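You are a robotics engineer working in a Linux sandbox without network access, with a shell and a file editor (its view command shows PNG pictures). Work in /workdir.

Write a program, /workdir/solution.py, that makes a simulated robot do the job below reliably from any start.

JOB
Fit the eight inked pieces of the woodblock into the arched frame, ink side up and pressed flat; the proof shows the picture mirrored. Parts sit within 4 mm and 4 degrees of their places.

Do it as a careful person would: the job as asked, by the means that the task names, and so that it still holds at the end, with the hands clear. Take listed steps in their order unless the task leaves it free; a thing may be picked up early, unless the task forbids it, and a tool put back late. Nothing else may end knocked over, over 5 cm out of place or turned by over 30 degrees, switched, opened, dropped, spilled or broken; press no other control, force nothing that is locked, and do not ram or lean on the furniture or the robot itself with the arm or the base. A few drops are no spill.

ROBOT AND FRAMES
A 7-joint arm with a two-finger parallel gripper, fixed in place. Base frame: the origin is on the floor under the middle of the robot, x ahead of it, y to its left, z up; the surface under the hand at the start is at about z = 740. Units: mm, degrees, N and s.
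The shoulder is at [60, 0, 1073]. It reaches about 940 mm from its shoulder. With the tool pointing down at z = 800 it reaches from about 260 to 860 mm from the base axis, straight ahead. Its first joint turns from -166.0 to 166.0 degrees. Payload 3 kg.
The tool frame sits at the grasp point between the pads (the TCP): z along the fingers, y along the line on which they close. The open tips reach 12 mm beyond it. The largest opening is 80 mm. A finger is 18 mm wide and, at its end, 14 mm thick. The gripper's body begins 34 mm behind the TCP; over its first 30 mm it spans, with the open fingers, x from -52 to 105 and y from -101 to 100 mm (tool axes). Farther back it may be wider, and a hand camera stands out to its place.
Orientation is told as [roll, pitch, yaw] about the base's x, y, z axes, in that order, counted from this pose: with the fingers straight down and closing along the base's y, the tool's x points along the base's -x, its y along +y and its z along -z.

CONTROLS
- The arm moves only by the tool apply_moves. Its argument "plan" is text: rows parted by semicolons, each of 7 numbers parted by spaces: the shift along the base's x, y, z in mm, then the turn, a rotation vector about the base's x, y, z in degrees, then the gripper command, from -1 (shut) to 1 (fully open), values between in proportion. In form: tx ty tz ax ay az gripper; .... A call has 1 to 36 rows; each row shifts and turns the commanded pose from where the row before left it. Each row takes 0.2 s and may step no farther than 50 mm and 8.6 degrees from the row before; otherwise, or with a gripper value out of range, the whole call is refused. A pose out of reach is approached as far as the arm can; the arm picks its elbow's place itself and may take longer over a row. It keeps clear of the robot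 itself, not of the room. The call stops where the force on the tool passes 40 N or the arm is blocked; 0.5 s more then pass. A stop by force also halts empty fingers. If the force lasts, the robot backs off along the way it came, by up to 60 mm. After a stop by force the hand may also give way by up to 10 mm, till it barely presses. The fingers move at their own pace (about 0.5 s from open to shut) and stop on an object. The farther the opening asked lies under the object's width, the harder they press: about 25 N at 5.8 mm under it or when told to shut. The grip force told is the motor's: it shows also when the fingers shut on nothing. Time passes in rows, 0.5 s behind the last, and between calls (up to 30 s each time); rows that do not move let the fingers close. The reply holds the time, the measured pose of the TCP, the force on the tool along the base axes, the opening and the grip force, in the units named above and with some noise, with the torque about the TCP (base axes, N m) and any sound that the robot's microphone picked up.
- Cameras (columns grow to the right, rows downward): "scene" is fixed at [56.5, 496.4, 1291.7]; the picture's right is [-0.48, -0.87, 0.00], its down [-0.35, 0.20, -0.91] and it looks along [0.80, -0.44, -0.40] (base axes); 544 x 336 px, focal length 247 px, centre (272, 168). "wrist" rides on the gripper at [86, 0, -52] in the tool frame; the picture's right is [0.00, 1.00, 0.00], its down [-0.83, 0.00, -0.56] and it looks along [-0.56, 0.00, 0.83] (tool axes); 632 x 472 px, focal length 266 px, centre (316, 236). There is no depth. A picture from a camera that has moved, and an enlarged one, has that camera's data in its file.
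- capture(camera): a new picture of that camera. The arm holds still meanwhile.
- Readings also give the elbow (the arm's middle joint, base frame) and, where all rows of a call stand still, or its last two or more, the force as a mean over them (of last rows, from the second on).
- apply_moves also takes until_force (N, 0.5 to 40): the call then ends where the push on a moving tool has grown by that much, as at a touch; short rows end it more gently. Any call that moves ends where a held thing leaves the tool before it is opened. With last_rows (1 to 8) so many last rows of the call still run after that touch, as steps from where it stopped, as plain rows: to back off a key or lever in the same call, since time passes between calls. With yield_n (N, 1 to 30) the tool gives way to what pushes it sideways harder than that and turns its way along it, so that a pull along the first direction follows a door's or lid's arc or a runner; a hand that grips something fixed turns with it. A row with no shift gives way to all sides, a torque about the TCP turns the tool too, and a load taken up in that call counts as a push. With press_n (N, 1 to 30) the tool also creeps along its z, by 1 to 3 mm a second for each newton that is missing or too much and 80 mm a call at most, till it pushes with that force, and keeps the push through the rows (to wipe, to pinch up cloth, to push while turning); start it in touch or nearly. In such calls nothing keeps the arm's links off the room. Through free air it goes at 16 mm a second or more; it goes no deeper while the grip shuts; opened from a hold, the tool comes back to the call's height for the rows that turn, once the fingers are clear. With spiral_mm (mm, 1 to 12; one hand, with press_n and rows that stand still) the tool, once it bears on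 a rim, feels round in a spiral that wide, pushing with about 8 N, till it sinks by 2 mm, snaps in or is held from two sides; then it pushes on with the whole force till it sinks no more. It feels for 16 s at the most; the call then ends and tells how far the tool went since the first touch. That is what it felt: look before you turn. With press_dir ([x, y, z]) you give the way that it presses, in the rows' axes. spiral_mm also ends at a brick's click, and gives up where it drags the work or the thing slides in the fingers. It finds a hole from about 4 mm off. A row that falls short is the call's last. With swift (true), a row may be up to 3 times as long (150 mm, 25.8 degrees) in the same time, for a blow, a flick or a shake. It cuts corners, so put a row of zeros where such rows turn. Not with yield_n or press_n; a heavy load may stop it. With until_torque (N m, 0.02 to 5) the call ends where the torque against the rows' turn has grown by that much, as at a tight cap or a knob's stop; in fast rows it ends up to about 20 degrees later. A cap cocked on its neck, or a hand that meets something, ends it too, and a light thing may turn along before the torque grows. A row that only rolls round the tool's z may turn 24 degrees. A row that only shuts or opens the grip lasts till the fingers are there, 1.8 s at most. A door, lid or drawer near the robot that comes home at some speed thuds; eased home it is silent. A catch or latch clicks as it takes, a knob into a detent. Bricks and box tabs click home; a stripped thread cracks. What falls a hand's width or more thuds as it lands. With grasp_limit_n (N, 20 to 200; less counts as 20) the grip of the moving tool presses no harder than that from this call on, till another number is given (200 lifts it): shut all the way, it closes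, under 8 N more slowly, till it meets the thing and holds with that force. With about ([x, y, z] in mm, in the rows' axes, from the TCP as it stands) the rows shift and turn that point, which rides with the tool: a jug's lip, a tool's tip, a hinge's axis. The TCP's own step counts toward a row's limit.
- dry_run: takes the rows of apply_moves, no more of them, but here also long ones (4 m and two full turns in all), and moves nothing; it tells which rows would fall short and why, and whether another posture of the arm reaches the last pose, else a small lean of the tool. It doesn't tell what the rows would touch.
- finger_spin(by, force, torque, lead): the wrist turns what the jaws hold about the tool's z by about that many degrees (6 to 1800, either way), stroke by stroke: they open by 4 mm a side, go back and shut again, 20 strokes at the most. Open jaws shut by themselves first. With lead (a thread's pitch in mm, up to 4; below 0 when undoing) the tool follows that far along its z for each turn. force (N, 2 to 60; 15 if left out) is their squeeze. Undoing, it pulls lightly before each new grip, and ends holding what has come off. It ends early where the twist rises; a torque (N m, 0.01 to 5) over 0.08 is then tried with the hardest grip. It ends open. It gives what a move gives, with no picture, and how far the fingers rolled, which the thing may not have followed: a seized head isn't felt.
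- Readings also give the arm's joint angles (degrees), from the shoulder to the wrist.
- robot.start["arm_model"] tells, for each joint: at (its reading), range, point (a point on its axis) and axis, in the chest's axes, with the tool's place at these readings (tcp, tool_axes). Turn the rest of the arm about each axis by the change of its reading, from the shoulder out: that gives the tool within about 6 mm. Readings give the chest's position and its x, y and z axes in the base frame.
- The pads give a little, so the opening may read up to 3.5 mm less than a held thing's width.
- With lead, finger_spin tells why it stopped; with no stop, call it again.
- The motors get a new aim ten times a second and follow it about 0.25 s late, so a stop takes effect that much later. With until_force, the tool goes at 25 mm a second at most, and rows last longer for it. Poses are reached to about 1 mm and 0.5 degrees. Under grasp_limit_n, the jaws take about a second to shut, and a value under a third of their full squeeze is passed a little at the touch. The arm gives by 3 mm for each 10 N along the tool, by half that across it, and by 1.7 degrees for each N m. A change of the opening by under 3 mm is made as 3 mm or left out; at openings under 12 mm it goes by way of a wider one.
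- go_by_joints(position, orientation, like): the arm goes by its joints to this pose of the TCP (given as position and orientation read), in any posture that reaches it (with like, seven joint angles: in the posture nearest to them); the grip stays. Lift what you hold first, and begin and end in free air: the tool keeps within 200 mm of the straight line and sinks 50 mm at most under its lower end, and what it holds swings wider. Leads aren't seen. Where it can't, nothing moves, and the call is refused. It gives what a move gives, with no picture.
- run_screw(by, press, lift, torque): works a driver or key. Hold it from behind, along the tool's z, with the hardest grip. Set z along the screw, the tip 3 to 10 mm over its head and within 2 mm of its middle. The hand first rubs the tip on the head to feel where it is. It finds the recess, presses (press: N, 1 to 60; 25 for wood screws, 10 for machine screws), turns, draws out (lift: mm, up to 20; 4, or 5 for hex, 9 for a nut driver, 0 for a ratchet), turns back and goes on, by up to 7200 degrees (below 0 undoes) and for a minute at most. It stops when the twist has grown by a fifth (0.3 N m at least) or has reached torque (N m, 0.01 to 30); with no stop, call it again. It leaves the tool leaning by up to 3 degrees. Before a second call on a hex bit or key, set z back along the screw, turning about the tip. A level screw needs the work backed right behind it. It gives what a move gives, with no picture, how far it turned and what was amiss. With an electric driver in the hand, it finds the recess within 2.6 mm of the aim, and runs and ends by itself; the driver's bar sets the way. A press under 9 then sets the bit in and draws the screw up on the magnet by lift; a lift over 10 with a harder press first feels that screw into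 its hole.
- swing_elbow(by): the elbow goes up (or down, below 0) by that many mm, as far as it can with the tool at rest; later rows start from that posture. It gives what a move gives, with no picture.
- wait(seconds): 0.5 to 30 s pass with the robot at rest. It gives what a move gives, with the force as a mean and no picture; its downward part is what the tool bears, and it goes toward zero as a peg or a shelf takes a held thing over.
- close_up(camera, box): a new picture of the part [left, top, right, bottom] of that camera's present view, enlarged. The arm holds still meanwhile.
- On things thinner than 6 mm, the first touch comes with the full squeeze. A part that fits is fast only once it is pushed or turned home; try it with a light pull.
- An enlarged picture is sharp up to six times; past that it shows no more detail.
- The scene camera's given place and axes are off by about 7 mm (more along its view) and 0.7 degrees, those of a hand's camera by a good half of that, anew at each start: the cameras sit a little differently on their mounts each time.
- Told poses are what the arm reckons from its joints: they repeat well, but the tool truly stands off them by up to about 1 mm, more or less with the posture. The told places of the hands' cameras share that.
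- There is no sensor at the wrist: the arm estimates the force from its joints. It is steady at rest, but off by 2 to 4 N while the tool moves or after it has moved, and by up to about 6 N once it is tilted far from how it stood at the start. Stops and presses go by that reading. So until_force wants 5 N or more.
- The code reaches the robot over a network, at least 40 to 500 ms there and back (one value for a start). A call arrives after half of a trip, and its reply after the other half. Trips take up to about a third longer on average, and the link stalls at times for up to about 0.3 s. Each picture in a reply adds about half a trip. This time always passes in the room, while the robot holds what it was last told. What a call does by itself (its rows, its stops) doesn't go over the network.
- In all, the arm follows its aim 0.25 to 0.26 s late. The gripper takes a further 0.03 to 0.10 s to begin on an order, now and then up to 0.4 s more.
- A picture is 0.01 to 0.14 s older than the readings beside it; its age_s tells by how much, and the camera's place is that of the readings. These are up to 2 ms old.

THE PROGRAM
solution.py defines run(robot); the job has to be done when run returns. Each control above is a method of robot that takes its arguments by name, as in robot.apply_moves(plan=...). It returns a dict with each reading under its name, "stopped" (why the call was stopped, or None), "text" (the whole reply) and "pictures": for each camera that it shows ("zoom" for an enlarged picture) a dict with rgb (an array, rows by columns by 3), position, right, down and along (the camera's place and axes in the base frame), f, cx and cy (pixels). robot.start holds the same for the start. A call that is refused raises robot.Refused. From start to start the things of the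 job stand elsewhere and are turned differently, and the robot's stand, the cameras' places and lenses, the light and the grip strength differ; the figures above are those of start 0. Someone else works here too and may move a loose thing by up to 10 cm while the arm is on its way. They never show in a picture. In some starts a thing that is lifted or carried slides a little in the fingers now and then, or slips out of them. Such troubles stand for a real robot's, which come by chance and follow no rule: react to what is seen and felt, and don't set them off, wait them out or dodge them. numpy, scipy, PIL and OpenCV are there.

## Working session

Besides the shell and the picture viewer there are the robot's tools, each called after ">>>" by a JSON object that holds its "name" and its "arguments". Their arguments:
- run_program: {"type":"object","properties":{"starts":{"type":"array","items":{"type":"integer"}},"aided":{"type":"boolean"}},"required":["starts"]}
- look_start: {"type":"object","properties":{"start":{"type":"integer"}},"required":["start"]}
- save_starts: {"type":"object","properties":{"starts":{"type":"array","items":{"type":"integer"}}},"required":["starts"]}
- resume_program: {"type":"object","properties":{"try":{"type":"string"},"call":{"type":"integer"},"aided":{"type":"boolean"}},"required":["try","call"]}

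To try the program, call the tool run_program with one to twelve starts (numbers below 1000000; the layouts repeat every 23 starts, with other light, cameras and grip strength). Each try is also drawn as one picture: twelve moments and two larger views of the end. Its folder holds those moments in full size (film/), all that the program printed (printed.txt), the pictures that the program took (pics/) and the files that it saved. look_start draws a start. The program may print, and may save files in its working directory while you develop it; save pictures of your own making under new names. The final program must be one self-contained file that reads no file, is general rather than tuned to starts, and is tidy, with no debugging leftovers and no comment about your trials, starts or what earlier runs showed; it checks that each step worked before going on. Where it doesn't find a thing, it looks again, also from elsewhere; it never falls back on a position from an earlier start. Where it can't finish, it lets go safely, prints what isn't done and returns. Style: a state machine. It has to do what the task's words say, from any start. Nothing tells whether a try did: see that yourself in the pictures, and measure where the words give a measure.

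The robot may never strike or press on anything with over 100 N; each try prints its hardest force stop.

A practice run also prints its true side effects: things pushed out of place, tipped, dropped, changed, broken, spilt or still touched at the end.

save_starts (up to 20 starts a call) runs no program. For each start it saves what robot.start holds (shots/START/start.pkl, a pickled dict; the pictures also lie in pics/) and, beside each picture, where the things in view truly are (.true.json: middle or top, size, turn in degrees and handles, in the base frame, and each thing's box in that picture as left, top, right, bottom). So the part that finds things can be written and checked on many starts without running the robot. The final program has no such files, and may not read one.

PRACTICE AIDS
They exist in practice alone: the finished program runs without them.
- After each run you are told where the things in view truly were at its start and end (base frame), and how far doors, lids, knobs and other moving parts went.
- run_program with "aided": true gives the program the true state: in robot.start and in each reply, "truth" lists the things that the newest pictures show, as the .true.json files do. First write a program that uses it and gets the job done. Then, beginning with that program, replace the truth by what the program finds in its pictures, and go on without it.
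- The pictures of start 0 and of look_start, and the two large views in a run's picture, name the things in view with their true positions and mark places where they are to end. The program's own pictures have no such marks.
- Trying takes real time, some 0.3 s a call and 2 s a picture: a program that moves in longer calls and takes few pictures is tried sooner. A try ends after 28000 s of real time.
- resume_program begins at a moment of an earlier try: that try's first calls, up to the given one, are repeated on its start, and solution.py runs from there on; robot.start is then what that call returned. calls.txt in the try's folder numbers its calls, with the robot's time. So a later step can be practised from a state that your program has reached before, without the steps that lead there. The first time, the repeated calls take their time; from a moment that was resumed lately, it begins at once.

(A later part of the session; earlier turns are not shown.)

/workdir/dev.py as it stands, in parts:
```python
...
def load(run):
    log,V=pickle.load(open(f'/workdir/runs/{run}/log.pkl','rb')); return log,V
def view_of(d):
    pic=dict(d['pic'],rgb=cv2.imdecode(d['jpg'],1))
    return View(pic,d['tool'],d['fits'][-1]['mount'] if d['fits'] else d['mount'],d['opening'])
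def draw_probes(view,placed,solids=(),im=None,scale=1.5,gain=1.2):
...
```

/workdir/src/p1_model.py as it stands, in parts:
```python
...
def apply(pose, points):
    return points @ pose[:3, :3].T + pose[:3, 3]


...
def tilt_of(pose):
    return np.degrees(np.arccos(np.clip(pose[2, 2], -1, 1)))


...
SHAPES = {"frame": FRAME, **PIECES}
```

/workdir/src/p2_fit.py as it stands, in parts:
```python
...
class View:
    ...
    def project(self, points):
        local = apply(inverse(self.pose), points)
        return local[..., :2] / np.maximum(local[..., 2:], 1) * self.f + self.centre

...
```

```bash
cd /workdir; ls runs | tail -14; for s in 0 4 5 13 17 18 19; do echo "== $s"; tail -1 runs/011_start$s/trace.txt | cut -c1-1500; done; cut -c1-230 runs/011_start13/trace.txt | head -70
```

```text
009_start12
010_start5
011_start0
011_start1
011_start11
011_start13
011_start16
011_start17
011_start18
011_start19
011_start21
011_start4
011_start5
011_start7
== 0
EVENTS lower:stre>align close_in:step>approach press:low >check press:stre>check choose:low >nudge nudge:low >check press:stre>check close_in:stre>approach take:stre>find_pieces choose:stre>find_pieces press:tree>check choose:tree>nudge nudge:tree>check choose:tree>nudge nudge:tree>check press:low >check press:low >check press:low >check press:low >check press:low >check press:low >check press:low >check press:low >check press:low >check press:low >check press:low >check press:low >check press:low >check choose:step>nudge nudge:step>check approach:stre>choose approach:stre>drag drag:stre>find_pieces press:tree>check press:tree>check press:tree>check press:tree>check press:tree>check press:tree>check press:tree>check press:tree>check press:tree>check press:tree>check press:tree>check close_in:stre>approach close_in:stre>approach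 take:stre>find_pieces close_in:stre>approach take:stre>find_pieces take:stre>find_pieces close_in:stre>choose close_in:stre>approach approach:stre>choose take:stre>find_pieces approach:stre>choose take:stre>find_pieces check:stre>find_frame find_frame:stre>check take:stre>find_pieces close_in:stre>approach take:stre>find_pieces
== 4
EVENTS carry:tree!slip recover:tree>find_pieces close_in:stre>approach take:even!slip recover:even>find_pieces press:stre>check press:stre>check press:stre>check press:stre>check
== 5
EVENTS take:stre>set_aside set_aside:stre>push_over push_over:stre>find_pieces take:stre>set_aside set_aside:stre>push_over push_over:stre>find_pieces carry:gabl!slip recover:gabl>find_pieces carry:gabl!slip recover:gabl>find_pieces lower:gabl>align align:gabl>put_back put_back:gabl>find_pieces press:stre>check carry:day !slip recover:day >find_pieces carry:even!slip recover:even>find_pieces carry:sun!slip recover:sun>find_pieces
== 13
EVENTS lower:step>align lower:stre>align lower:stre>align lower:stre>put_back put_back:stre>find_pieces choose:gabl>nudge nudge:gabl>check choose:step>nudge nudge:step>check choose:step>nudge nudge:step>check close_in:stre>approach choose:step>nudge nudge:step>check choose:gabl>nudge nudge:gabl>check take:stre>find_pieces check:stre>find_frame find_frame:stre>None
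== 17
EVENTS carry:gabl>put_back put_back:gabl>find_pieces carry:gabl>put_back put_back:gabl>find_pieces carry:gabl>put_back put_back:gabl>find_pieces carry:gabl>put_back put_back:gabl>find_pieces
== 18
EVENTS take:stre>find_pieces approach:stre>drag drag:stre>choose close_in:day >approach approach:day >find_pieces approach:stre>choose take:stre>find_pieces approach:stre>drag drag:stre>choose
== 19
EVENTS carry:step>put_back put_back:step>find_pieces take:step!slip recover:step>find_pieces press:step>check choose:step>nudge nudge:step>check choose:step>nudge nudge:step>check choose:step>nudge nudge:step>check choose:step>nudge nudge:step>check
[5] find_frame None -> feel_floor #0(fram 0.98/1.00) frame [571.04,-99.96,775.24] mount [87.2,-0.3,-50.]
     mv 20 [0.,0.,-60.] {'until_force': 7} -> [571.4, -99.5, 773.3] F [-1.3, -0.7, 2.8] w 0.0 stopped in row 13: the force on the tool changed by as much as was ask 
[14] feel_floor None -> calibrate frame [571.04,-99.96,771.9] mount [87.2,-0.3,-50.]
[30] calibrate None -> find_pieces #1(fram 0.92/0.98) #2(fram 0.83/1.00) #3(fram 0.81/1.00) #4(fram 0.82/1.00) frame [567.89,-100.34,771.9] mount [88.21,-0.79,-46.01]
[107] find_pieces None -> choose #5 #6(stre 0.82/1.00) #7(gabl 0.92/0.95) #8(tree 0.94/1.00) #9(step 0.52/0.91) #10(low  0.97/1.00) #11(day  0.97/0.98) #12(even 0.96/0.99) #13(sun 0.95/0.91) #14 #15(step 0.48/0.99) #16(step 0.99/0
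[113] approach street -> close_in #27(stre 0.91/0.99) piece [499.25,159.55,773.68] tilt 0 r 467 grasp [-22.,-1.8,3.] hd 0 lean 0 roll 0 w 20 c 0.1
[115] close_in street -> take #28(stre 0.95/0.98)
     mv 9 [0.03,0.,-18.] {'until_force': 8} -> [500.3, 137.9, 776.3] F [0.5, 0.3, 1.1] w 32.8  
[120] take street -> carry
[126] carry street -> align #29(stre 0.99/0.50) inhand [0.58,-0.19,-0.39,-0.03,-0.02,-0.03] w 19.5
[130] align street -> align #30(stre 0.98/0.50)(fram 0.98/0.46) err [-0.94,0.52,-10.34,0.17,-0.26,-0.3] fr [567.73,-99.88,-89.72]
[130] align street -> lower #31(stre 0.98/0.50)(fram 0.98/0.41) err [0.22,0.36,-0.4,-0.16,0.03,0.14] fr [567.84,-99.6,-89.68]
     mv 27 [0.,0.,-27.46] {'until_force': 7} -> [507.2, -83.6, 786.3] F [-0.5, 0.4, 0.3] w 19.5  
[136] lower street -> let_go
[139] let_go street -> check
[142] check street -> choose #32(fram 0.98/0.78)(stre 0.79/1.00 i0.79) fr [567.76,-100.04,-89.8] off st[0.,-0.3,-0.]
     mv 21 [0.,0.,-21.4] {'until_force': 15} -> [509.1, -105.3, 795.1] F [0.4, 0.0, 1.5] w 0.0 stopped in row 12: the force on the tool changed by as much as was ask 
     mv 21 [0.,0.,-21.4] {'until_force': 15} -> [510.8, -175.7, 795.5] F [0.8, -0.6, -0.1] w 0.0 stopped in row 12: the force on the tool changed by as much as was ask 
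     mv 21 [0.,0.,-21.4] {'until_force': 15} -> [506.5, -34.6, 795.3] F [0.7, -0.1, 1.6] w 0.0 stopped in row 12: the force on the tool changed by as much as was ask 
[162] press street -> choose
[165] approach gabled house -> close_in #33(gabl 0.97/1.00) piece [584.98,297.84,770.32] tilt 13 r 604 grasp [-0.25,0.,3.] hd -90 lean 0 roll 0 w 47 c -2.8
[167] close_in gabled house -> take #34(gabl 0.99/1.00)
     mv 9 [0.07,-4.17,-17.51] {'until_force': 8} -> [585.6, 298.1, 773.3] F [0.6, -0.5, 0.8] w 59.0  
[173] take gabled house -> carry
[177] carry gabled house -> align #35(gabl 0.96/0.74) inhand [0.05,-0.22,0.06,-0.17,-0.,0.14] w 46.3
[178] align gabled house -> align #36(gabl 0.98/0.74)(fram 0.84/0.35) err [0.88,0.39,-10.44,-0.05,-0.13,-0.05] fr [568.63,-99.58,-89.64]
[178] align gabled house -> lower #37(gabl 0.99/0.74)(fram 0.82/0.30) err [0.16,-0.31,0.25,-0.04,-0.12,-0.05] fr [568.58,-99.6,-89.74]
     mv 27 [0.,0.,-26.76] {'until_force': 7} -> [552.4, -24.5, 785.9] F [0.9, 0.9, 2.0] w 46.3  
[185] lower gabled house -> let_go
[188] let_go gabled house -> check
[194] check gabled house -> choose #38(fram 0.86/0.84)(gabl 0.98/1.00 i0.73)(stre 0.78/0.96 i0.80) fr [567.94,-100.5,-89.74] off st[0.1,-0.3,-0.1] ga[0.5,0.1,0.1]
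     mv 21 [0.,0.,-21.4] {'until_force': 15} -> [551.7, -25.0, 795.4] F [0.6, 0.2, 0.2] w 0.0 stopped in row 12: the force on the tool changed by as much as was ask 
[202] press gabled house -> choose
[205] approach tree -> close_in #39(tree 0.97/1.00) piece [421.86,-122.61,762.09] tilt 0 r 382 grasp [-0.31,0.,3.] hd 90 lean 0 roll 0 w 53 c -2.7
[207] close_in tree -> take #40(tree 0.97/1.00)
     mv 9 [-0.03,-0.04,-18.] {'until_force': 8} -> [421.8, -122.4, 765.0] F [1.6, 0.1, 1.7] w 65.5  
[213] take tree -> carry
[217] carry tree -> align #41(tree 0.96/0.77) inhand [-0.09,-0.21,0.05,0.07,-0.06,-0.1] w 52.5
[218] align tree -> align #42(tree 0.90/0.77)(fram 0.88/0.48) err [-0.95,-0.67,-10.27,0.27,-0.18,-0.3] fr [567.45,-100.52,-89.65]
[218] align tree -> lower #43(tree 0.96/0.77)(fram 0.89/0.42) err [0.59,-0.04,0.08,-0.03,0.24,0.18] fr [567.47,-100.58,-89.67]
     mv 27 [0.,0.,-26.92] {'until_force': 7} -> [556.9, -173.4, 786.7] F [0.3, -0.5, 1.0] w 52.5  
[225] lower tree -> let_go
[228] let_go tree -> check
[230] check tree -> choose #44(fram 0.87/0.83)(tree 0.90/1.00 i0.81)(gabl 0.99/1.00 i0.73)(stre 0.74/0.91 i0.79) fr [567.93,-100.14,-89.8] off st[0.1,-0.3,-0.] ga[0.5,0.2,0.] tr[0.2,-0.5,-0.2]
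     mv 21 [0.,0.,-21.4] {'until_force': 15} -> [556.8, -174.2, 795.3] F [-0.5, 0.6, 0.8] w 0.0 stopped in row 12: the force on the tool changed by as much as was ask 
[237] press tree -> choose
[240] approach stepped house -> close_in #45(step 1.00/1.00) piece [770.59,-336.,774.05] tilt 0 r 786 grasp [0.,-0.,3.] hd 90 lean 0 roll 0 w 45 c -2.8
[242] close_in stepped house -> take #46(step 1.00/1.00)
     mv 9 [-0.01,-0.14,-18.] {'until_force': 8} -> [770.3, -335.7, 777.4] F [0.1, -0.5, 1.6] w 56.9  
[247] take stepped house -> carry
[251] carry stepped house -> align #47(step 0.99/0.77) inhand [-0.87,-0.22,0.12,0.11,0.09,0.01] w 44.5
[256] align stepped house -> align #48(step 0.98/0.77)(fram 0.81/0.65) err [-0.11,-0.94,-10.38,-0.03,-0.21,0.33] fr [567.81,-99.96,-89.69]
[256] align stepped house -> lower #49(step 0.99/0.77)(fram 0.89/0.58) err [-0.05,-0.74,0.61,0.12,0.25,-0.15] fr [568.,-100.17,-89.71]
     mv 17 [0.,0.,-16.68] {'until_force': 7} -> [554.4, -69.7, 808.0] F [1.2, 0.0, 2.3] w 44.5 stopped in row 10: the force on the tool changed by as much as was ask 
     mv 12 [0.,0.,-11.88] {'until_force': 14} -> [554.2, -70.7, 806.8] F [1.3, -0.6, -0.1] w 44.5 stopped in row 8: the force on the tool changed by as much as was aske 
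[262] lower stepped house -> align
[262] align stepped house -> lower #50(step 0.99/0.77)(fram 0.88/0.58) err [-0.04,-0.43,0.01,0.02,-0.03,-0.24] fr [567.98,-100.06,-89.71]
     mv 17 [0.,0.,-17.27] {'until_force': 7} -> [554.4, -70.2, 797.1] F [1.2, 0.2, 0.4] w 44.5  
[266] lower stepped house -> let_go
[269] let_go stepped house -> check
[271] check stepped house -> choose #51(fram 0.79/0.83)(step 0.97/0.99 i0.86)(tree 0.90/1.00 i0.80)(gabl 0.79/0.89 i0.74)(stre 0.80/0.93 i0.73) fr [567.69,-100.21,-89.68] off ga[-0.1,0.4,0.2] tr[0.3,-0.4,-0.2] st[-0.2,0.5,0.5]
     mv 21 [0.,0.,-21.4] {'until_force': 15} -> [555.8, -71.4, 795.3] F [0.3, -0.9, 1.1] w 0.0 stopped in row 12: the force on the tool changed by as much as was ask 
[288] press stepped house -> choose
[291] approach street -> close_in #52(stre 0.83/0.82) piece [509.84,-101.2,789.22] tilt 9 r 461 grasp [10.04,-0.2,3.] hd 4 lean 0 roll 0 w 25 c 3.5
[300] close_in street -> take #53(stre 0.83/0.86)
     mv 9 [-2.91,0.4,-17.76] {'until_force': 8} -> [510.8, -111.2, 791.7] F [1.0, -0.7, 2.7] w 36.7  
[306] take street -> carry
[308] carry street -> align #54(stre 0.87/0.59) inhand [-6.74,-0.39,6.03,-0.13,-1.73,-0.09] w 23.1
[312] align street -> align #55(stre 0.88/0.59)(fram 0.90/0.40) err [-0.53,-0.02,-9.96,0.37,0.12,0.04] fr [567.77,-99.46,-89.72]
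[312] align street -> lower #56(stre 0.87/0.58)(fram 0.89/0.37) err [0.14,-0.23,-0.27,-0.04,-0.19,0.04] fr [567.78,-99.28,-89.71]
```

```bash
cd /workdir && cat > vz.py <<'E'
from dev import *
# python vz.py RUN idx name [scale]: crop round a piece with its best fit
ims=[]; a=sys.argv[1:]
while a:
    if '_' in a[0]: log,V=load(a.pop(0))
    i=int(a.pop(0)); nm=[n for n in SHAPES if n.startswith(a[0])][0]; a.pop(0)
    d=V[i]; v=view_of(d); f=max([f for f in d['fits'] if f['parts'][0][0]==nm],key=lambda f:f['match'])
    px=v.project(apply(f['pose'],SHAPES[nm].corners)); lo=np.maximum(px.min(0)-14,0); hi=np.minimum(px.max(0)+14,v.size)
    sc=min(1500/(hi-lo)[0],420/(hi-lo)[1])
    raw=draw_probes(v,[],scale=sc,gain=1.5); im=draw_probes(v,[(SHAPES[nm],f['pose'])],[(SHAPES[n],p) for n,p in f['solids']],raw.copy(),sc)
    x0,y0,x1,y1=(np.r_[lo,hi]*sc).astype(int)
    ims.append(cv2.copyMakeBorder(im[y0:y1,x0:x1],0,4,0,max(0,1510-(x1-x0)),0)[:,:1510])
    print(i,nm,round(f['match'],2),f['pose'][:3,3],tilt_of(f['pose']))
cv2.imwrite('v/a.png',np.vstack(ims))
E
python vz.py 011_start13 32 stre 44 stre 51 stre 52 stre; python - <<'E'
import sys; sys.path.insert(0,'/workdir')
from dev import *
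log,V=load('011_start13')
for i in (44,51):
  for f in V[i]['fits']:
    if f['parts'][0][0]=='street': print(i,f['give'],f['slack'],round(f['match'],2),f['pose'][:3,3],round(tilt_of(f['pose']),1))
  print(V[i]['ink'])
E
```

```text
32 street 0.79 [ 508.77 -105.08  783.1 ] 0.016576969936539156
44 street 0.74 [ 508.99 -105.27  783.22] 0.011238075513776362
51 street 0.8 [ 510.96 -101.44  792.09] 5.959524500855936
52 street 0.83 [ 509.84 -101.2   789.22] 9.296300505267997
44 (5, 5, 0.3, 0.1, 0.1, 3) 2 0.74 [ 508.99 -105.27  783.22] 0.0
44 (5, 5, 0.3, 0.1, 0.1, 3) 4 0.74 [ 508.99 -105.27  783.22] 0.0
44 (5, 5, 0.3, 0.1, 0.1, 3) 4 0.74 [ 508.99 -105.27  783.22] 0.0
44 (5, 5, 0.3, 0.1, 0.1, 3) 4 0.74 [ 508.99 -105.27  783.22] 0.0
44 (5, 5, 0.3, 0.1, 0.1, 3) 7 0.74 [ 508.99 -105.27  783.22] 0.0
{'tree': np.float32(0.8060984), 'gabled house': np.float32(0.73067224), 'street': np.float32(0.79406816)}
51 (5, 5, 0.3, 0.1, 0.1, 3) 2 0.64 [ 508.8  -105.52  783.15] 0.0
51 (5, 5, 0.3, 0.1, 0.1, 3) 4 0.64 [ 508.8  -105.52  783.15] 0.0
51 (5, 5, 0.3, 0.1, 0.1, 3) 4 0.64 [ 508.79 -105.52  783.15] 0.0
51 (5, 5, 0.3, 0.1, 0.1, 3) 4 0.64 [ 508.8  -105.52  783.15] 0.0
51 (5, 5, 0.3, 0.1, 0.1, 3) 7 0.64 [ 508.8  -105.52  783.15] 0.0
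51 (15, 15, 15, 10, 10, 10) 2 0.73 [ 509.34 -108.3   784.13] 7.3
51 (15, 15, 15, 10, 10, 10) 4 0.72 [ 509.29 -108.19  783.91] 6.5
51 (15, 15, 15, 10, 10, 10) 4 0.72 [ 509.29 -108.18  783.9 ] 6.4
51 (15, 15, 15, 10, 10, 10) 4 0.71 [ 509.32 -108.26  784.05] 6.9
51 (15, 15, 15, 10, 10, 10) 7 0.71 [ 509.29 -108.18  783.88] 6.4
51 (15, 15, 15, 10, 10, 10) 4 0.71 [ 509.28 -108.14  783.9 ] 6.5
51 (15, 15, 15, 10, 10, 10) 2 0.71 [ 509.25 -108.18  783.67] 4.5
51 (15, 15, 15, 10, 10, 10) 4 0.71 [ 509.28 -108.14  783.9 ] 6.5
51 (15, 15, 15, 10, 10, 10) 4 0.71 [ 509.27 -108.12  783.84] 6.3
51 (15, 15, 15, 10, 10, 10) 4 0.72 [ 509.34 -108.28  784.11] 7.2
51 (15, 15, 15, 10, 10, 10) 7 0.69 [ 509.24 -108.11  783.67] 4.7
51 (15, 15, 15, 10, 10, 10) 2 0.76 [ 509.37 -108.35  784.26] 7.5
51 (15, 15, 15, 10, 10, 10) 4 0.75 [ 509.37 -108.34  784.26] 7.6
51 (15, 15, 15, 10, 10, 10) 4 0.75 [ 509.36 -108.34  784.2 ] 7.4
51 (15, 15, 15, 10, 10, 10) 4 0.74 [ 509.37 -108.34  784.24] 7.5
51 (15, 15, 15, 10, 10, 10) 7 0.73 [ 509.33 -108.29  784.04] 7.1
51 (15, 15, 15, 10, 10, 10) 4 0.46 [506.16 -94.58 782.7 ] 6.2
51 (15, 15, 15, 10, 10, 10) 2 0.4 [507.21 -91.42 780.94] 8.5
51 (15, 15, 15, 10, 10, 10) 4 0.46 [506.16 -94.58 782.7 ] 6.2
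51 (15, 15, 15, 10, 10, 10) 4 0.42 [509.05 -85.45 787.07] 8.6
51 (15, 15, 15, 10, 10, 10) 4 0.41 [506.01 -92.74 780.8 ] 3.8
51 (15, 15, 15, 10, 10, 10) 7 0.39 [509.04 -83.86 787.62] 10.5
51 (15, 15, 15, 10, 10, 10) 2 0.47 [506.11 -94.79 782.68] 4.7
51 (15, 15, 15, 10, 10, 10) 4 0.43 [506.38 -94.81 782.6 ] 8.1
51 (15, 15, 15, 10, 10, 10) 4 0.49 [506.14 -94.89 782.77] 7.0
51 (15, 15, 15, 10, 10, 10) 4 0.45 [506.29 -94.99 782.73] 6.5
51 (15, 15, 15, 10, 10, 10) 7 0.4 [508.97 -82.64 787.99] 12.8
51 (15, 15, 15, 10, 10, 10) 4 0.76 [ 509.67 -108.76  785.61] 10.0
51 (15, 15, 15, 10, 10, 10) 2 0.77 [ 509.72 -109.2   786.18] 7.2
51 (15, 15, 15, 10, 10, 10) 4 0.76 [ 509.67 -108.76  785.61] 10.0
51 (15, 15, 15, 10, 10, 10) 4 0.77 [ 509.65 -108.66  785.46] 11.4
51 (15, 15, 15, 10, 10, 10) 4 0.75 [ 509.68 -108.88  785.83] 8.2
51 (15, 15, 15, 10, 10, 10) 7 0.76 [ 509.67 -108.75  785.6 ] 10.1
51 (15, 15, 15, 10, 10, 10) 2 0.76 [ 509.4  -108.38  784.37] 7.7
51 (15, 15, 15, 10, 10, 10) 4 0.75 [ 509.38 -108.36  784.29] 7.6
51 (15, 15, 15, 10, 10, 10) 4 0.75 [ 509.38 -108.36  784.28] 7.6
51 (15, 15, 15, 10, 10, 10) 4 0.75 [ 509.38 -108.35  784.28] 7.6
51 (15, 15, 15, 10, 10, 10) 7 0.75 [ 509.37 -108.33  784.26] 7.6
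51 (15, 15, 15, 10, 10, 10) 4 0.77 [ 509.42 -108.58  784.39] 7.8
51 (15, 15, 15, 10, 10, 10) 2 0.75 [ 509.8  -109.73  786.82] 7.4
51 (15, 15, 15, 10, 10, 10) 4 0.77 [ 509.42 -108.58  784.39] 7.8
51 (15, 15, 15, 10, 10, 10) 4 0.77 [ 509.42 -108.57  784.39] 7.8
51 (15, 15, 15, 10, 10, 10) 4 0.76 [ 509.41 -108.53  784.37] 7.8
51 (15, 15, 15, 10, 10, 10) 7 0.75 [ 509.39 -108.51  784.3 ] 7.7
51 (15, 15, 15, 10, 10, 10) 2 0.76 [ 509.39 -108.37  784.33] 7.7
51 (15, 15, 15, 10, 10, 10) 4 0.75 [ 509.35 -108.34  784.18] 7.3
51 (15, 15, 15, 10, 10, 10) 4 0.75 [ 509.36 -108.34  784.2 ] 7.4
51 (15, 15, 15, 10, 10, 10) 4 0.75 [ 509.36 -108.34  784.19] 7.4
51 (15, 15, 15, 10, 10, 10) 7 0.75 [ 509.37 -108.33  784.21] 7.7
51 (15, 15, 15, 10, 10, 10) 4 0.72 [ 509.91 -105.85  786.76] 5.9
51 (15, 15, 15, 10, 10, 10) 2 0.47 [510.13 -93.56 790.85] 11.4
51 (15, 15, 15, 10, 10, 10) 4 0.72 [ 509.91 -105.85  786.76] 5.9
51 (15, 15, 15, 10, 10, 10) 4 0.8 [ 510.96 -101.44  792.09] 6.0
51 (15, 15, 15, 10, 10, 10) 4 0.76 [ 509.39 -108.28  784.36] 7.7
51 (15, 15, 15, 10, 10, 10) 7 0.74 [ 509.34 -108.29  784.16] 7.6
51 (15, 15, 15, 10, 10, 10) 2 0.78 [ 510.11 -105.28  788.07] 4.4
51 (15, 15, 15, 10, 10, 10) 4 0.71 [ 509.34 -108.31  784.11] 7.0
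51 (15, 15, 15, 10, 10, 10) 4 0.73 [ 509.92 -106.27  786.94] 5.7
51 (15, 15, 15, 10, 10, 10) 4 0.74 [ 509.35 -108.33  784.16] 7.4
51 (15, 15, 15, 10, 10, 10) 7 0.74 [ 509.35 -108.32  784.16] 7.4
51 (15, 15, 15, 10, 10, 10) 4 0.42 [506.45 -95.4  781.92] 24.0
51 (15, 15, 15, 10, 10, 10) 2 0.39 [ 506.96 -103.39  789.53] 28.6
51 (15, 15, 15, 10, 10, 10) 4 0.42 [506.45 -95.4  781.92] 24.0
51 (15, 15, 15, 10, 10, 10) 4 0.38 [507.14 -94.55 785.08] 24.4
51 (15, 15, 15, 10, 10, 10) 4 0.43 [506.31 -95.6  781.53] 24.0
51 (15, 15, 15, 10, 10, 10) 7 0.37 [510.99 -80.98 791.11] 24.4
51 (15, 15, 15, 10, 10, 10) 2 0.4 [506.55 -95.46 782.37] 24.3
51 (15, 15, 15, 10, 10, 10) 4 0.38 [507.2  -94.78 784.92] 22.4
51 (15, 15, 15, 10, 10, 10) 4 0.35 [507.05 -93.81 784.7 ] 21.3
51 (15, 15, 15, 10, 10, 10) 4 0.42 [506.64 -95.68 782.24] 22.2
51 (15, 15, 15, 10, 10, 10) 7 0.41 [510.87 -81.04 786.94] 27.9
51 (15, 15, 15, 10, 10, 10) 4 0.32 [509.05 -67.63 797.41] 22.2
51 (15, 15, 15, 10, 10, 10) 4 0.79 [497.21 -84.71 778.68] 95.5
51 (15, 15, 15, 10, 10, 10) 2 0.72 [498.32 -82.88 780.42] 92.4
51 (15, 15, 15, 10, 10, 10) 4 0.79 [497.21 -84.71 778.68] 95.5
51 (15, 15, 15, 10, 10, 10) 4 0.77 [496.88 -87.91 777.11] 95.5
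51 (15, 15, 15, 10, 10, 10) 4 0.68 [498.76 -89.32 782.48] 92.4
51 (15, 15, 15, 10, 10, 10) 7 0.78 [497.24 -84.99 778.78] 95.5
51 (15, 15, 15, 10, 10, 10) 2 0.74 [498.24 -82.6  783.32] 95.8
51 (15, 15, 15, 10, 10, 10) 4 0.37 [502.86 -72.4  805.94] 96.4
51 (15, 15, 15, 10, 10, 10) 4 0.39 [502.13 -68.73 802.71] 96.4
51 (15, 15, 15, 10, 10, 10) 4 0.39 [502.73 -72.5  805.37] 96.4
51 (15, 15, 15, 10, 10, 10) 7 0.0 [497.21 -84.71 778.68] 95.5
51 (15, 15, 15, 10, 10, 10) 4 0.71 [ 499.42 -111.26  785.14] 92.9
51 (15, 15, 15, 10, 10, 10) 2 0.62 [ 500.85 -118.74  782.36] 83.3
51 (15, 15, 15, 10, 10, 10) 4 0.71 [ 499.42 -111.26  785.14] 92.9
51 (15, 15, 15, 10, 10, 10) 4 0.71 [ 498.88 -108.78  782.69] 92.8
51 (15, 15, 15, 10, 10, 10) 4 0.71 [ 498.91 -108.91  782.99] 92.9
51 (15, 15, 15, 10, 10, 10) 7 0.47 [ 500.33 -101.4   794.75] 92.7
51 (15, 15, 15, 10, 10, 10) 2 0.7 [ 501.74 -118.12  795.52] 93.6
51 (15, 15, 15, 10, 10, 10) 4 0.51 [ 502.32 -101.23  806.27] 90.5
51 (15, 15, 15, 10, 10, 10) 4 0.55 [ 499.3  -101.19  800.02] 96.3
51 (15, 15, 15, 10, 10, 10) 4 0.77 [ 500.73 -113.96  793.65] 96.3
51 (15, 15, 15, 10, 10, 10) 7 0.59 [ 497.45 -104.14  792.55] 95.9
{'stepped house': np.float32(0.8618907), 'tree': np.float32(0.8036978), 'gabled house': np.float32(0.7390484), 'street': np.float32(0.7256583)}
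```

View /workdir/v/a.png

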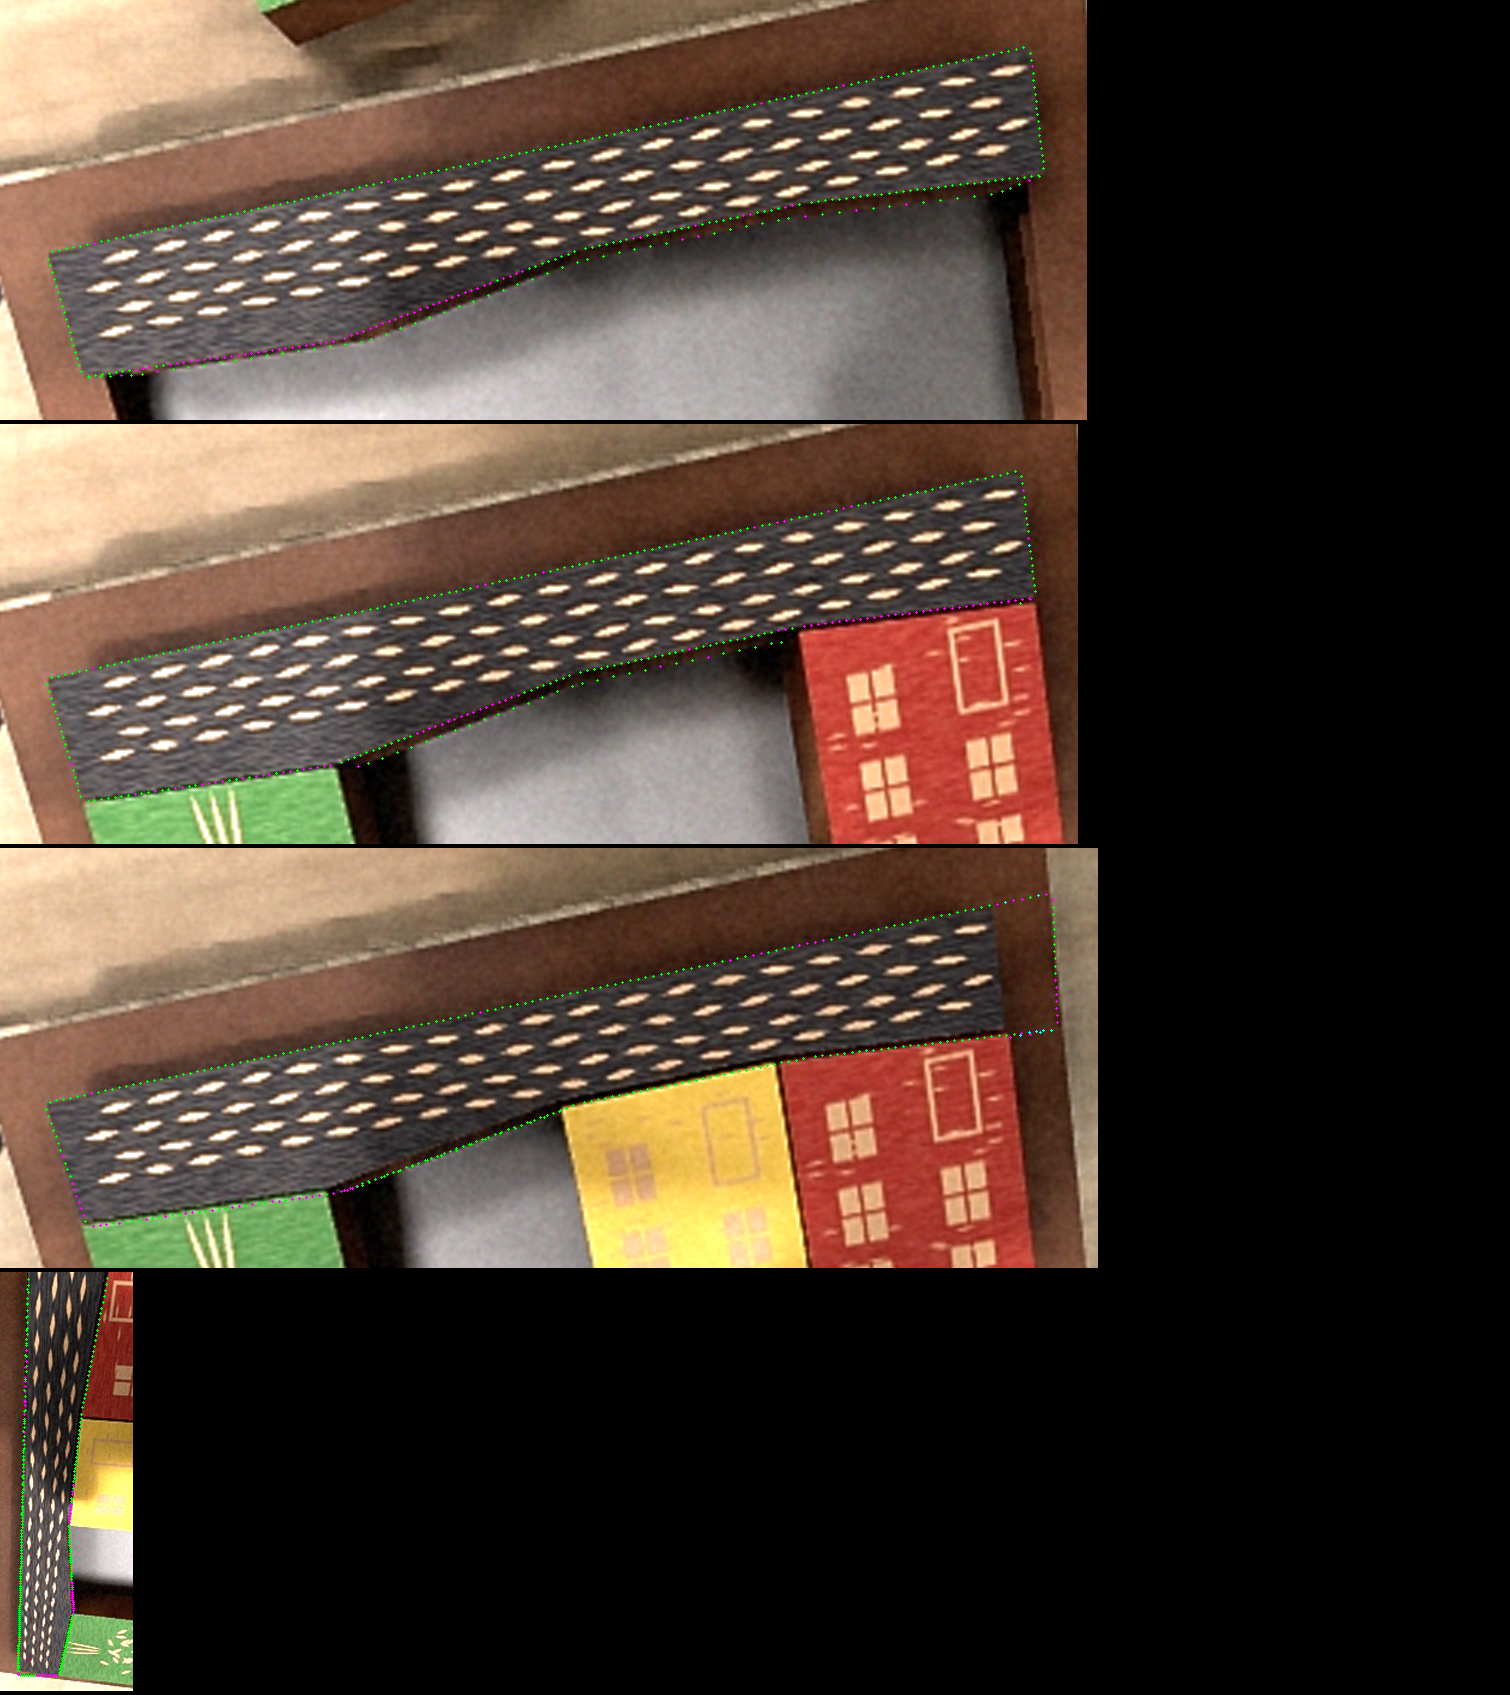

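```bash
cd /workdir && echo ==11; grep -n -B5 -A5 'take street -> find' runs/011_start11/trace.txt | cut -c1-220 | head -20; echo ==18; grep -n 'street' runs/011_start18/trace.txt | cut -c1-200 | head -24; echo ==17; grep -n -A1 -B1 'carry gabled' runs/011_start17/trace.txt | cut -c1-200 | head -12;  echo ==19; grep -n 'stepped' runs/011_start19/trace.txt | cut -c1-250 | head -30
```

```text
==11
75-[325] approach street -> approach #57(stre 0.82/0.98) piece [623.85,154.9,791.03] tilt 3 r 585
76-[332] approach street -> approach #58(stre 0.80/0.99) piece [626.61,154.57,789.5] tilt 2 r 587 grasp [-22.,-1.8,6.] hd 0 lean 0 roll 0 w 20 c inf
77-[344] approach street -> close_in #59(stre 0.83/1.00) piece [629.29,155.18,791.18] tilt 2 r 590 grasp [-22.,-1.8,6.] hd 0 lean 0 roll -8 w 20 c 6.5
78-[350] close_in street -> take #60(stre 0.84/0.76)
79-     mv 9 [0.14,-2.82,-17.77] {'until_force': 8} -> [650.8, 154.9, 797.4] F [0.9, 1.2, 1.4] w 35.0  
80:[357] take street -> find_pieces
81-[370] find_pieces street -> check #61 #62(stre 0.95/0.87) #63(day  0.97/0.78) #64(sun 0.93/0.91) #65 #66(even 0.97/0.96)
82-[374] check street -> choose #67(fram 0.90/0.69)(stre 0.77/0.74 i0.73)(low  0.99/1.00 i0.76)(step 0.97/0.91 i0.89)(tree 0.80/0.93 i0.81)(gabl 0.72/0.78 i0.74) fr [622.66,96.33,174.31] off ga[0.1,0.5,0.5] tr[0.,0.1,0.1
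83-     mv 21 [0.,0.,-21.4] {'until_force': 15} -> [624.6, 154.5, 795.5] F [0.0, 1.8, 1.0] w 0.0 stopped in row 14: the force on the tool changed by as much as was ask 
84-     mv 21 [0.,0.,-21.4] {'until_force': 15} -> [555.5, 158.9, 795.6] F [0.8, 0.8, 1.5] w 0.0 stopped in row 13: the force on the tool changed by as much as was ask 
85-     mv 21 [0.,0.,-21.4] {'until_force': 15} -> [694.6, 151.2, 795.6] F [0.4, 0.5, 1.5] w 0.0 stopped in row 15: the force on the tool changed by as much as was ask 
==18
6:[64] approach street -> close_in #19(stre 0.89/0.99) piece [549.5,159.41,773.78] tilt 2 r 515 grasp [-22.,-1.8,3.] hd 0 lean 0 roll 0 w 20 c 0.1
7:[67] close_in street -> take #20(stre 0.91/0.86)
9:[72] take street -> carry
10:[78] carry street -> align #21(stre 0.99/0.41) inhand [0.38,-0.46,-0.24,-0.02,0.37,-0.02] w 19.5
11:[80] align street -> align #22(stre 0.99/0.41)(fram 0.99/0.47) err [-0.23,0.54,-10.75,-0.07,0.12,-0.21] fr [617.78,-99.37,-90.]
12:[80] align street -> lower #23(stre 0.98/0.41)(fram 0.96/0.41) err [-0.07,0.22,-0.23,-0.21,0.12,-0.21] fr [617.82,-99.39,-90.]
14:[87] lower street -> let_go
15:[89] let_go street -> check
16:[93] check street -> choose #24(fram 0.99/0.81)(stre 0.77/1.00 i0.67) fr [617.39,-100.18,-90.06] off st[-0.1,0.9,0.5]
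20:[111] press street -> choose
74:[267] approach street -> approach #49(stre 0.97/0.74) piece [521.12,-88.58,779.52] tilt 89 r 470
75:[279] approach street -> close_in #50(stre 0.84/0.68) piece [523.46,-93.61,786.83] tilt 89 r 473 grasp [0.38,-15.12,-11.] hd 1 lean 90 roll 1 w 22 c 0.0
76:[284] close_in street -> take #51(stre 0.96/0.64)
78:[290] take street -> find_pieces
79:[313] find_pieces street -> check #52 #53(stre 0.89/0.78) #54(even 0.96/0.98) #55 #56(sun 0.98/1.00) #57 #58(day  0.96/0.99)
80:[317] check street -> choose #59(fram 0.93/0.86)(low  0.95/1.00 i0.76)(step 0.97/0.93 i0.92)(tree 0.94/0.92 i0.84)(gabl 0.77/0.89 i0.74) fr [617.77,-100.18,-90.04] off ga[-0.3,0.6,-0.4] tr[0.8,0.9,
81:[319] approach street -> drag #60(stre 0.88/0.62) piece [551.1,-72.45,752.08] tilt 83 r 496
82:[319] drag street -> choose
133:[518] approach street -> approach #89(stre 0.88/0.95) piece [559.17,-94.56,792.6] tilt 1 r 508 grasp [-22.,-1.8,3.] hd 0 lean 0 roll 0 w 20 c inf
134:[527] approach street -> approach #90(stre 0.85/0.87) piece [558.09,-87.54,798.04] tilt 14 r 506 grasp [-22.,-1.8,6.] hd 0 lean 0 roll 0 w 20 c 3.1
135:[538] approach street -> approach #91(stre 0.82/1.00) piece [558.13,-99.28,791.53] tilt 3 r 508 grasp [-22.,-1.8,3.] hd 0 lean 0 roll 0 w 20 c inf
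136:[540] approach street -> approach #92(stre 0.88/0.99) piece [559.51,-103.98,784.62] tilt 0 r 510 grasp [-22.,-1.8,6.] hd 0 lean 0 roll 0 w 20 c inf
137:[550] approach street -> choose #93(stre 0.96/0.74) piece [521.55,-89.38,780.81] tilt 90 r 470
138:[563] approach street -> approach #94(stre 0.83/0.88) piece [559.27,-106.11,787.98] tilt 3 r 510 grasp [0.23,-15.08,-11.] hd 1 lean 90 roll -0 w 22 c inf
==17
24-[159] take gabled house -> carry
25:[159] carry gabled house -> put_back #32(gabl 0.62/0.66) inhand [0.,0.,0.,0.,0.,0.] w 46.8
26-     mv 12 [0.,0.,-23.59] {'until_force': 6} -> [635.5, 540.3, 774.8] F [-0.2, 1.6, 2.4] w 46.8 stopped in row 12: the force on the tool changed by as much as was ask 
--
33-[249] take gabled house -> carry
34:[249] carry gabled house -> put_back #54(gabl 0.68/0.78) inhand [0.,0.,0.,0.,0.,0.] w 46.8
35-     mv 12 [0.,0.,-23.8] {'until_force': 6} -> [629.4, 540.8, 775.1] F [-0.7, 1.4, 0.7] w 46.6 stopped in row 12: the force on the tool changed by as much as was ask 
--
42-[334] take gabled house -> carry
43:[334] carry gabled house -> put_back #75(gabl 0.68/0.52) inhand [0.,0.,0.,0.,0.,0.] w 47.0
44-     mv 12 [0.,0.,-24.36] {'until_force': 6} -> [639.0, 538.6, 792.7] F [0.2, 0.2, -1.7] w 47.0  
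--
==19
47:[246] approach stepped house -> close_in #39(step 0.98/1.00) piece [790.09,-383.75,774.03] tilt 1 r 825 grasp [0.,-1.67,3.44] hd -90 lean 8 roll 8 w 45 c 5.3
48:[253] close_in stepped house -> take #40(step 0.98/0.99)
50:[260] take stepped house -> carry
51:[260] carry stepped house -> put_back #41(step 0.47/0.60) inhand [0.,0.,0.,0.,0.,0.] w 45.2
53:[270] put_back stepped house -> find_pieces
54:[292] find_pieces stepped house -> check #42 #43(step 0.99/0.99) #44(low  0.93/1.00) #45(even 0.99/0.40) #46(sun 0.96/1.00) #47 #48(even 0.95/0.92) #49 #50(day  0.96/0.95)
55:[298] check stepped house -> choose #51(fram 0.92/0.78)(tree 0.93/0.97 i0.81)(gabl 0.91/1.00 i0.75)(stre 0.89/0.80 i0.76) fr [621.88,-82.56,-5.15] off st[-0.,0.5,0.1] ga[0.2,0.1,-0.1] tr[0.,-0.,0.3]
56:[302] approach stepped house -> close_in #52(step 0.92/1.00) piece [787.28,-381.6,774.05] tilt 0 r 821 grasp [0.,-9.31,3.64] hd -90 lean 16 roll 4 w 45 c 4.0
57:[308] close_in stepped house -> take #53(step 0.97/0.99)
60:take stepped house INTERRUPTED stopped in row 4: the held thing left the tool; the commanded pose is now the measured one
62:[318] recover stepped house -> find_pieces
63:[340] find_pieces stepped house -> check #54 #55(step 0.97/0.99) #56(low  0.94/1.00) #57(even 0.99/0.46) #58(sun 0.97/1.00) #59 #60(even 0.95/0.87) #61 #62(day  0.97/0.97)
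64:[345] check stepped house -> choose #63(fram 0.93/0.79)(tree 0.94/0.99 i0.81)(gabl 0.93/1.00 i0.75)(stre 0.90/0.80 i0.75) fr [621.91,-82.8,-5.13] off st[0.,0.5,0.] ga[0.2,0.1,-0.1] tr[0.1,-0.1,0.3]
65:[350] approach stepped house -> approach #64(step 0.90/1.00) piece [789.92,-380.58,774.55] tilt 0 r 823 grasp [0.,-3.31,3.64] hd -90 lean 16 roll 4 w 45 c inf
66:[352] approach stepped house -> close_in #65(step 0.93/1.00) piece [790.05,-380.32,774.21] tilt 1 r 823 grasp [0.,-9.31,3.64] hd -90 lean 16 roll 4 w 45 c 4.0
67:[356] close_in stepped house -> take #66(step 0.97/0.99)
69:[363] take stepped house -> carry
70:[370] carry stepped house -> align #67(step 0.73/0.59) inhand [-0.4,0.46,0.64,-0.34,0.55,0.87] w 44.5
71:[372] align stepped house -> align #68(step 0.76/0.60)(fram 0.98/0.55) err [0.88,0.75,-9.07,-0.15,0.11,0.1] fr [622.53,-82.24,-5.09]
72:[372] align stepped house -> lower #69(step 0.75/0.59)(fram 0.98/0.53) err [0.14,0.4,-0.34,-0.01,0.09,0.07] fr [622.69,-82.29,-5.1]
74:[377] lower stepped house -> let_go
75:[380] let_go stepped house -> check
76:[384] check stepped house -> choose #70(fram 0.92/0.77)(step 1.00/1.00 i0.86)(tree 0.93/0.99 i0.81)(gabl 0.90/0.98 i0.75)(stre 0.86/0.76 i0.76) fr [622.06,-82.83,-5.08] off st[-0.,0.4,-0.] ga[0.2,0.1,-0.1] tr[0.1,-0.2,0.3] st[2.,1.9,1.9]
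78:[393] press stepped house -> check
79:[395] check stepped house -> choose #71(fram 0.92/0.80)(step 1.00/1.00 i0.87)(tree 0.91/1.00 i0.81)(gabl 0.90/0.99 i0.74)(stre 0.84/0.76 i0.75) fr [621.79,-82.47,-5.1] off st[-0.2,0.4,0.] ga[0.1,0.1,-0.1] tr[-0.,-0.2,0.2] st[2.2,1.8,1.9]
80:[395] choose stepped house -> nudge
83:[405] nudge stepped house -> check
84:[408] check stepped house -> choose #72(fram 0.84/0.80)(step 1.00/1.00 i0.86)(tree 0.91/1.00 i0.81)(gabl 0.91/0.97 i0.75)(stre 0.76/0.76 i0.77) fr [621.71,-82.54,-4.99] off st[-0.1,0.5,-0.2] ga[0.2,0.2,-0.2] tr[0.2,-0.3,0.2] st[1.8,1.2,1.6]
85:[408] choose stepped house -> nudge
88:[418] nudge stepped house -> check
```

```bash
cd /workdir && echo ==0; cut -c1-250 runs/011_start0/trace.txt | sed -n 5,22p;  cut -c1-250 runs/011_start0/trace.txt | grep -n -A14 'let_go low' | head -40; echo ==16/21; grep -h -B2 -A2 '40 N\|passed' runs/011_start16/trace.txt runs/011_start21/trace.txt | cut -c1-220; python - <<'E'
import sys; sys.path.insert(0,'/workdir')
from dev import *
for r in ('011_start16','011_start21'):
    log,V=load(r)
    import collections
    print(collections.Counter(re for re in [(l[3]['stopped'] or '').split(':',1)[-1][:70] for l in log]))
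E
```

```text
==0
[56] find_pieces None -> choose #5 #6(stre 0.92/1.00) #7(gabl 0.97/1.00) #8(tree 0.97/1.00) #9(step 0.97/1.00) #10(low  0.98/1.00) #11(day  0.94/0.45) #12(even 0.93/0.97) #13(sun 0.99/0.41) #14 #15(sun 0.97/0.99) #16 #17(day  0.91/0.97)
[61] approach street -> close_in #18(stre 0.95/1.00) piece [538.54,288.31,773.56] tilt 1 r 559 grasp [1.51,-1.33,3.64] hd 8 lean 16 roll 0 w 23 c 4.1
[66] close_in street -> take #19(stre 0.92/0.78)
     mv 9 [-0.85,4.61,-17.38] {'until_force': 8} -> [536.3, 286.5, 777.3] F [0.5, 0.0, 0.8] w 34.8  
[72] take street -> carry
[76] carry street -> align #20(stre 0.97/0.43) inhand [-3.39,-0.68,-0.28,0.01,0.25,-0.78] w 22.2
[77] align street -> align #21(stre 0.96/0.40)(fram 1.00/0.46) err [2.4,0.46,-10.35,0.28,-1.03,0.59] fr [598.06,-46.63,7.62]
[82] align street -> align #22(stre 0.93/0.40)(fram 1.00/0.36) err [0.96,0.32,-0.86,-0.26,0.37,-0.15] fr [597.88,-46.63,7.63]
[82] align street -> lower #23(stre 0.92/0.40)(fram 1.00/0.34) err [-0.49,-0.03,0.23,0.15,-0.1,-0.19] fr [597.88,-46.33,7.63]
     mv 27 [0.,0.,-26.76] {'until_force': 7} -> [612.0, -104.5, 791.1] F [-0.8, 0.0, 2.5] w 22.2 stopped in row 26: the force on the tool changed by as much as was ask 
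     mv 4 [0.,0.,-4.26] {'until_force': 14} -> [611.9, -104.4, 790.8] F [-1.5, -0.2, 2.8] w 22.2 stopped in row 4: the force on the tool changed by as much as was aske 
[91] lower street -> align
[96] align street -> align #24(stre 0.90/0.40)(fram 1.00/0.35) err [-0.8,-0.31,-0.09,-1.03,2.79,-0.41] fr [597.83,-46.44,7.66]
[98] align street -> align #25(stre 0.87/0.41)(fram 1.00/0.38) err [0.96,-0.37,1.53,0.07,-0.26,0.07] fr [598.22,-46.45,7.54]
[102] align street -> align #26(stre 0.89/0.40)(fram 1.00/0.38) err [0.73,0.14,1.19,0.2,-0.87,0.04] fr [598.08,-46.31,7.59]
[104] align street -> align #27(stre 0.91/0.41)(fram 0.98/0.37) err [-2.24,-0.88,-0.52,0.3,0.52,-0.12] fr [598.02,-46.61,7.6]
[104] align street -> lower #28(stre 0.83/0.41)(fram 0.98/0.41) err [-0.51,-0.5,-0.1,-0.15,0.03,-0.07] fr [598.1,-46.62,7.61]
     mv 27 [0.,0.,-27.11] {'until_force': 7} -> [611.1, -104.7, 788.2] F [0.2, -0.8, 2.1] w 22.1  
81:[296] let_go low house -> check
82-[300] check low house -> choose #56(fram 0.86/0.83)(low  0.81/0.90 i0.75)(step 1.00/1.00 i0.85)(tree 0.83/0.92 i0.80)(gabl 0.94/0.89 i0.71)(stre 0.87/0.59 i0.65) fr [598.69,-46.29,7.46] off ga[-0.4,0.4,-0.1] tr[0.5,-0.,0.1] st[-0.8,-1.,-0.] lo[-0.8,0
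83-     mv 21 [0.,0.,-21.4] {'until_force': 15} -> [541.7, -114.8, 795.3] F [0.4, 0.4, 1.8] w 0.0 stopped in row 10: the force on the tool changed by as much as was ask 
84-     mv 19 [0.,0.,-19.49] {'until_force': 15} -> [611.5, -104.0, 795.3] F [-0.2, 0.0, 1.6] w 0.0 stopped in row 10: the force on the tool changed by as much as was ask 
85-     mv 18 [0.,0.,-17.6] {'until_force': 15} -> [681.1, -93.9, 795.2] F [-0.3, 0.2, 2.1] w 0.0 stopped in row 9: the force on the tool changed by as much as was aske 
86-[324] press street -> choose
87-     mv 21 [0.,0.,-21.4] {'until_force': 15} -> [619.6, -62.8, 795.1] F [-0.3, -0.4, 1.8] w 0.0 stopped in row 13: the force on the tool changed by as much as was ask 
88-[330] press low house -> check
89-[332] check low house -> choose #57(fram 0.81/0.83)(stre 0.80/0.73 i0.67)(low  0.74/0.91 i0.76)(step 1.00/1.00 i0.85)(tree 0.88/0.83 i0.79)(gabl 0.95/0.89 i0.71) fr [598.53,-46.37,7.51] off ga[-0.4,0.5,-0.2] tr[0.5,0.,0.6] st[-0.9,-1.,-0.] lo[-0.5,0.
90-     mv 24 [0.,0.,-24.19] {'until_force': 15} -> [677.4, -92.1, 795.0] F [0.5, 0.4, 2.2] w 0.0 stopped in row 15: the force on the tool changed by as much as was ask 
91-     mv 21 [0.,0.,-20.77] {'until_force': 15} -> [609.2, -105.1, 795.2] F [0.3, -0.8, 2.6] w 0.0 stopped in row 12: the force on the tool changed by as much as was ask 
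92-     mv 17 [0.,0.,-17.36] {'until_force': 15} -> [539.7, -117.6, 795.1] F [-0.1, 0.3, -0.4] w 0.0 stopped in row 8: the force on the tool changed by as much as was aske 
93-[358] press street -> check
94-[360] check street -> choose #58(fram 0.76/0.83)(stre 0.87/0.61 i0.66)(low  0.79/0.91 i0.76)(step 1.00/1.00 i0.85)(tree 0.82/0.92 i0.80)(gabl 0.94/0.89 i0.70) fr [598.8,-46.5,7.49] off ga[-0.4,0.4,-0.1] tr[0.5,-0.,0.2] st[-0.8,-1.1,0.] lo[-0.5,0.4,2.
95-     mv 22 [0.,0.,-22.18] {'until_force': 15} -> [543.2, -115.6, 795.2] F [0.8, 1.2, 0.9] w 0.0 stopped in row 12: the force on the tool changed by as much as was ask 
==16/21
[14] find_frame None -> feel_floor #0(fram 0.28/0.68) #1(fram 0.17/0.60) #2(fram 0.93/1.00) frame [508.61,435.74,769.21] mount [85.7,-0.54,-50.]
     mv 20 [0.,0.,-60.] {'until_force': 7} -> [508.8, 436.0, 773.2] F [0.0, -0.9, 0.5] w 0.0 stopped in row 11: the force on the tool passed its limit at 40 N (the 
[23] feel_floor None -> calibrate frame [508.61,435.74,771.8] mount [85.7,-0.54,-50.]
[38] calibrate None -> find_pieces #3(fram 0.95/0.98) #4(fram 0.93/1.00) #5(fram 0.89/1.00) #6(fram 0.93/1.00) frame [509.49,433.77,771.8] mount [86.48,-2.06,-51.42]
--
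[17] find_frame None -> feel_floor #0(fram 0.38/0.69) #1(fram 0.28/0.49) #2(fram 0.98/1.00) frame [500.57,450.46,772.28] mount [86.8,-1.15,-50.2]
     mv 20 [0.,0.,-60.] {'until_force': 7} -> [500.1, 449.9, 774.0] F [-2.0, 0.8, 0.5] w 0.0 stopped in row 13: the force on the tool passed its limit at 40 N (the 
[27] feel_floor None -> calibrate frame [500.57,450.46,772.6] mount [86.8,-1.15,-50.2]
[44] calibrate None -> find_pieces #3(fram 0.99/0.99) #4(fram 0.84/1.00) #5(fram 0.97/1.00) #6(fram 0.93/1.00) frame [503.48,447.94,772.6] mount [87.65,-1.83,-50.]
--
[157] let_go gabled house -> check
[163] check gabled house -> choose #27(fram 0.82/0.85)(gabl 0.91/1.00 i0.76)(stre 0.71/0.96 i0.75) fr [503.14,447.63,-46.54] off st[-0.4,0.6,0.3] ga[0.3,0.3,0.2]
     mv 21 [0.,0.,-21.4] {'until_force': 15} -> [440.2, 492.3, 795.5] F [-0.2, -0.6, 1.1] w 0.0 stopped in row 11: the force on the tool passed its limit at 40 N (the 
[172] press gabled house -> choose
[177] approach tree -> close_in #28(tree 0.96/1.00) piece [460.1,259.32,761.99] tilt 0 r 477 grasp [-0.31,0.,3.] hd 90 lean 0 roll 0 w 53 c -2.7
Counter({'': 163, ' the force on the tool changed by as much as was asked; the commanded ': 14, ' the force on the tool passed its limit at 40 N (the readings are from': 1})
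Counter({'': 158, ' the force on the tool changed by as much as was asked; the commanded ': 15, ' the force on the tool passed its limit at 40 N (the readings are from': 2})
```

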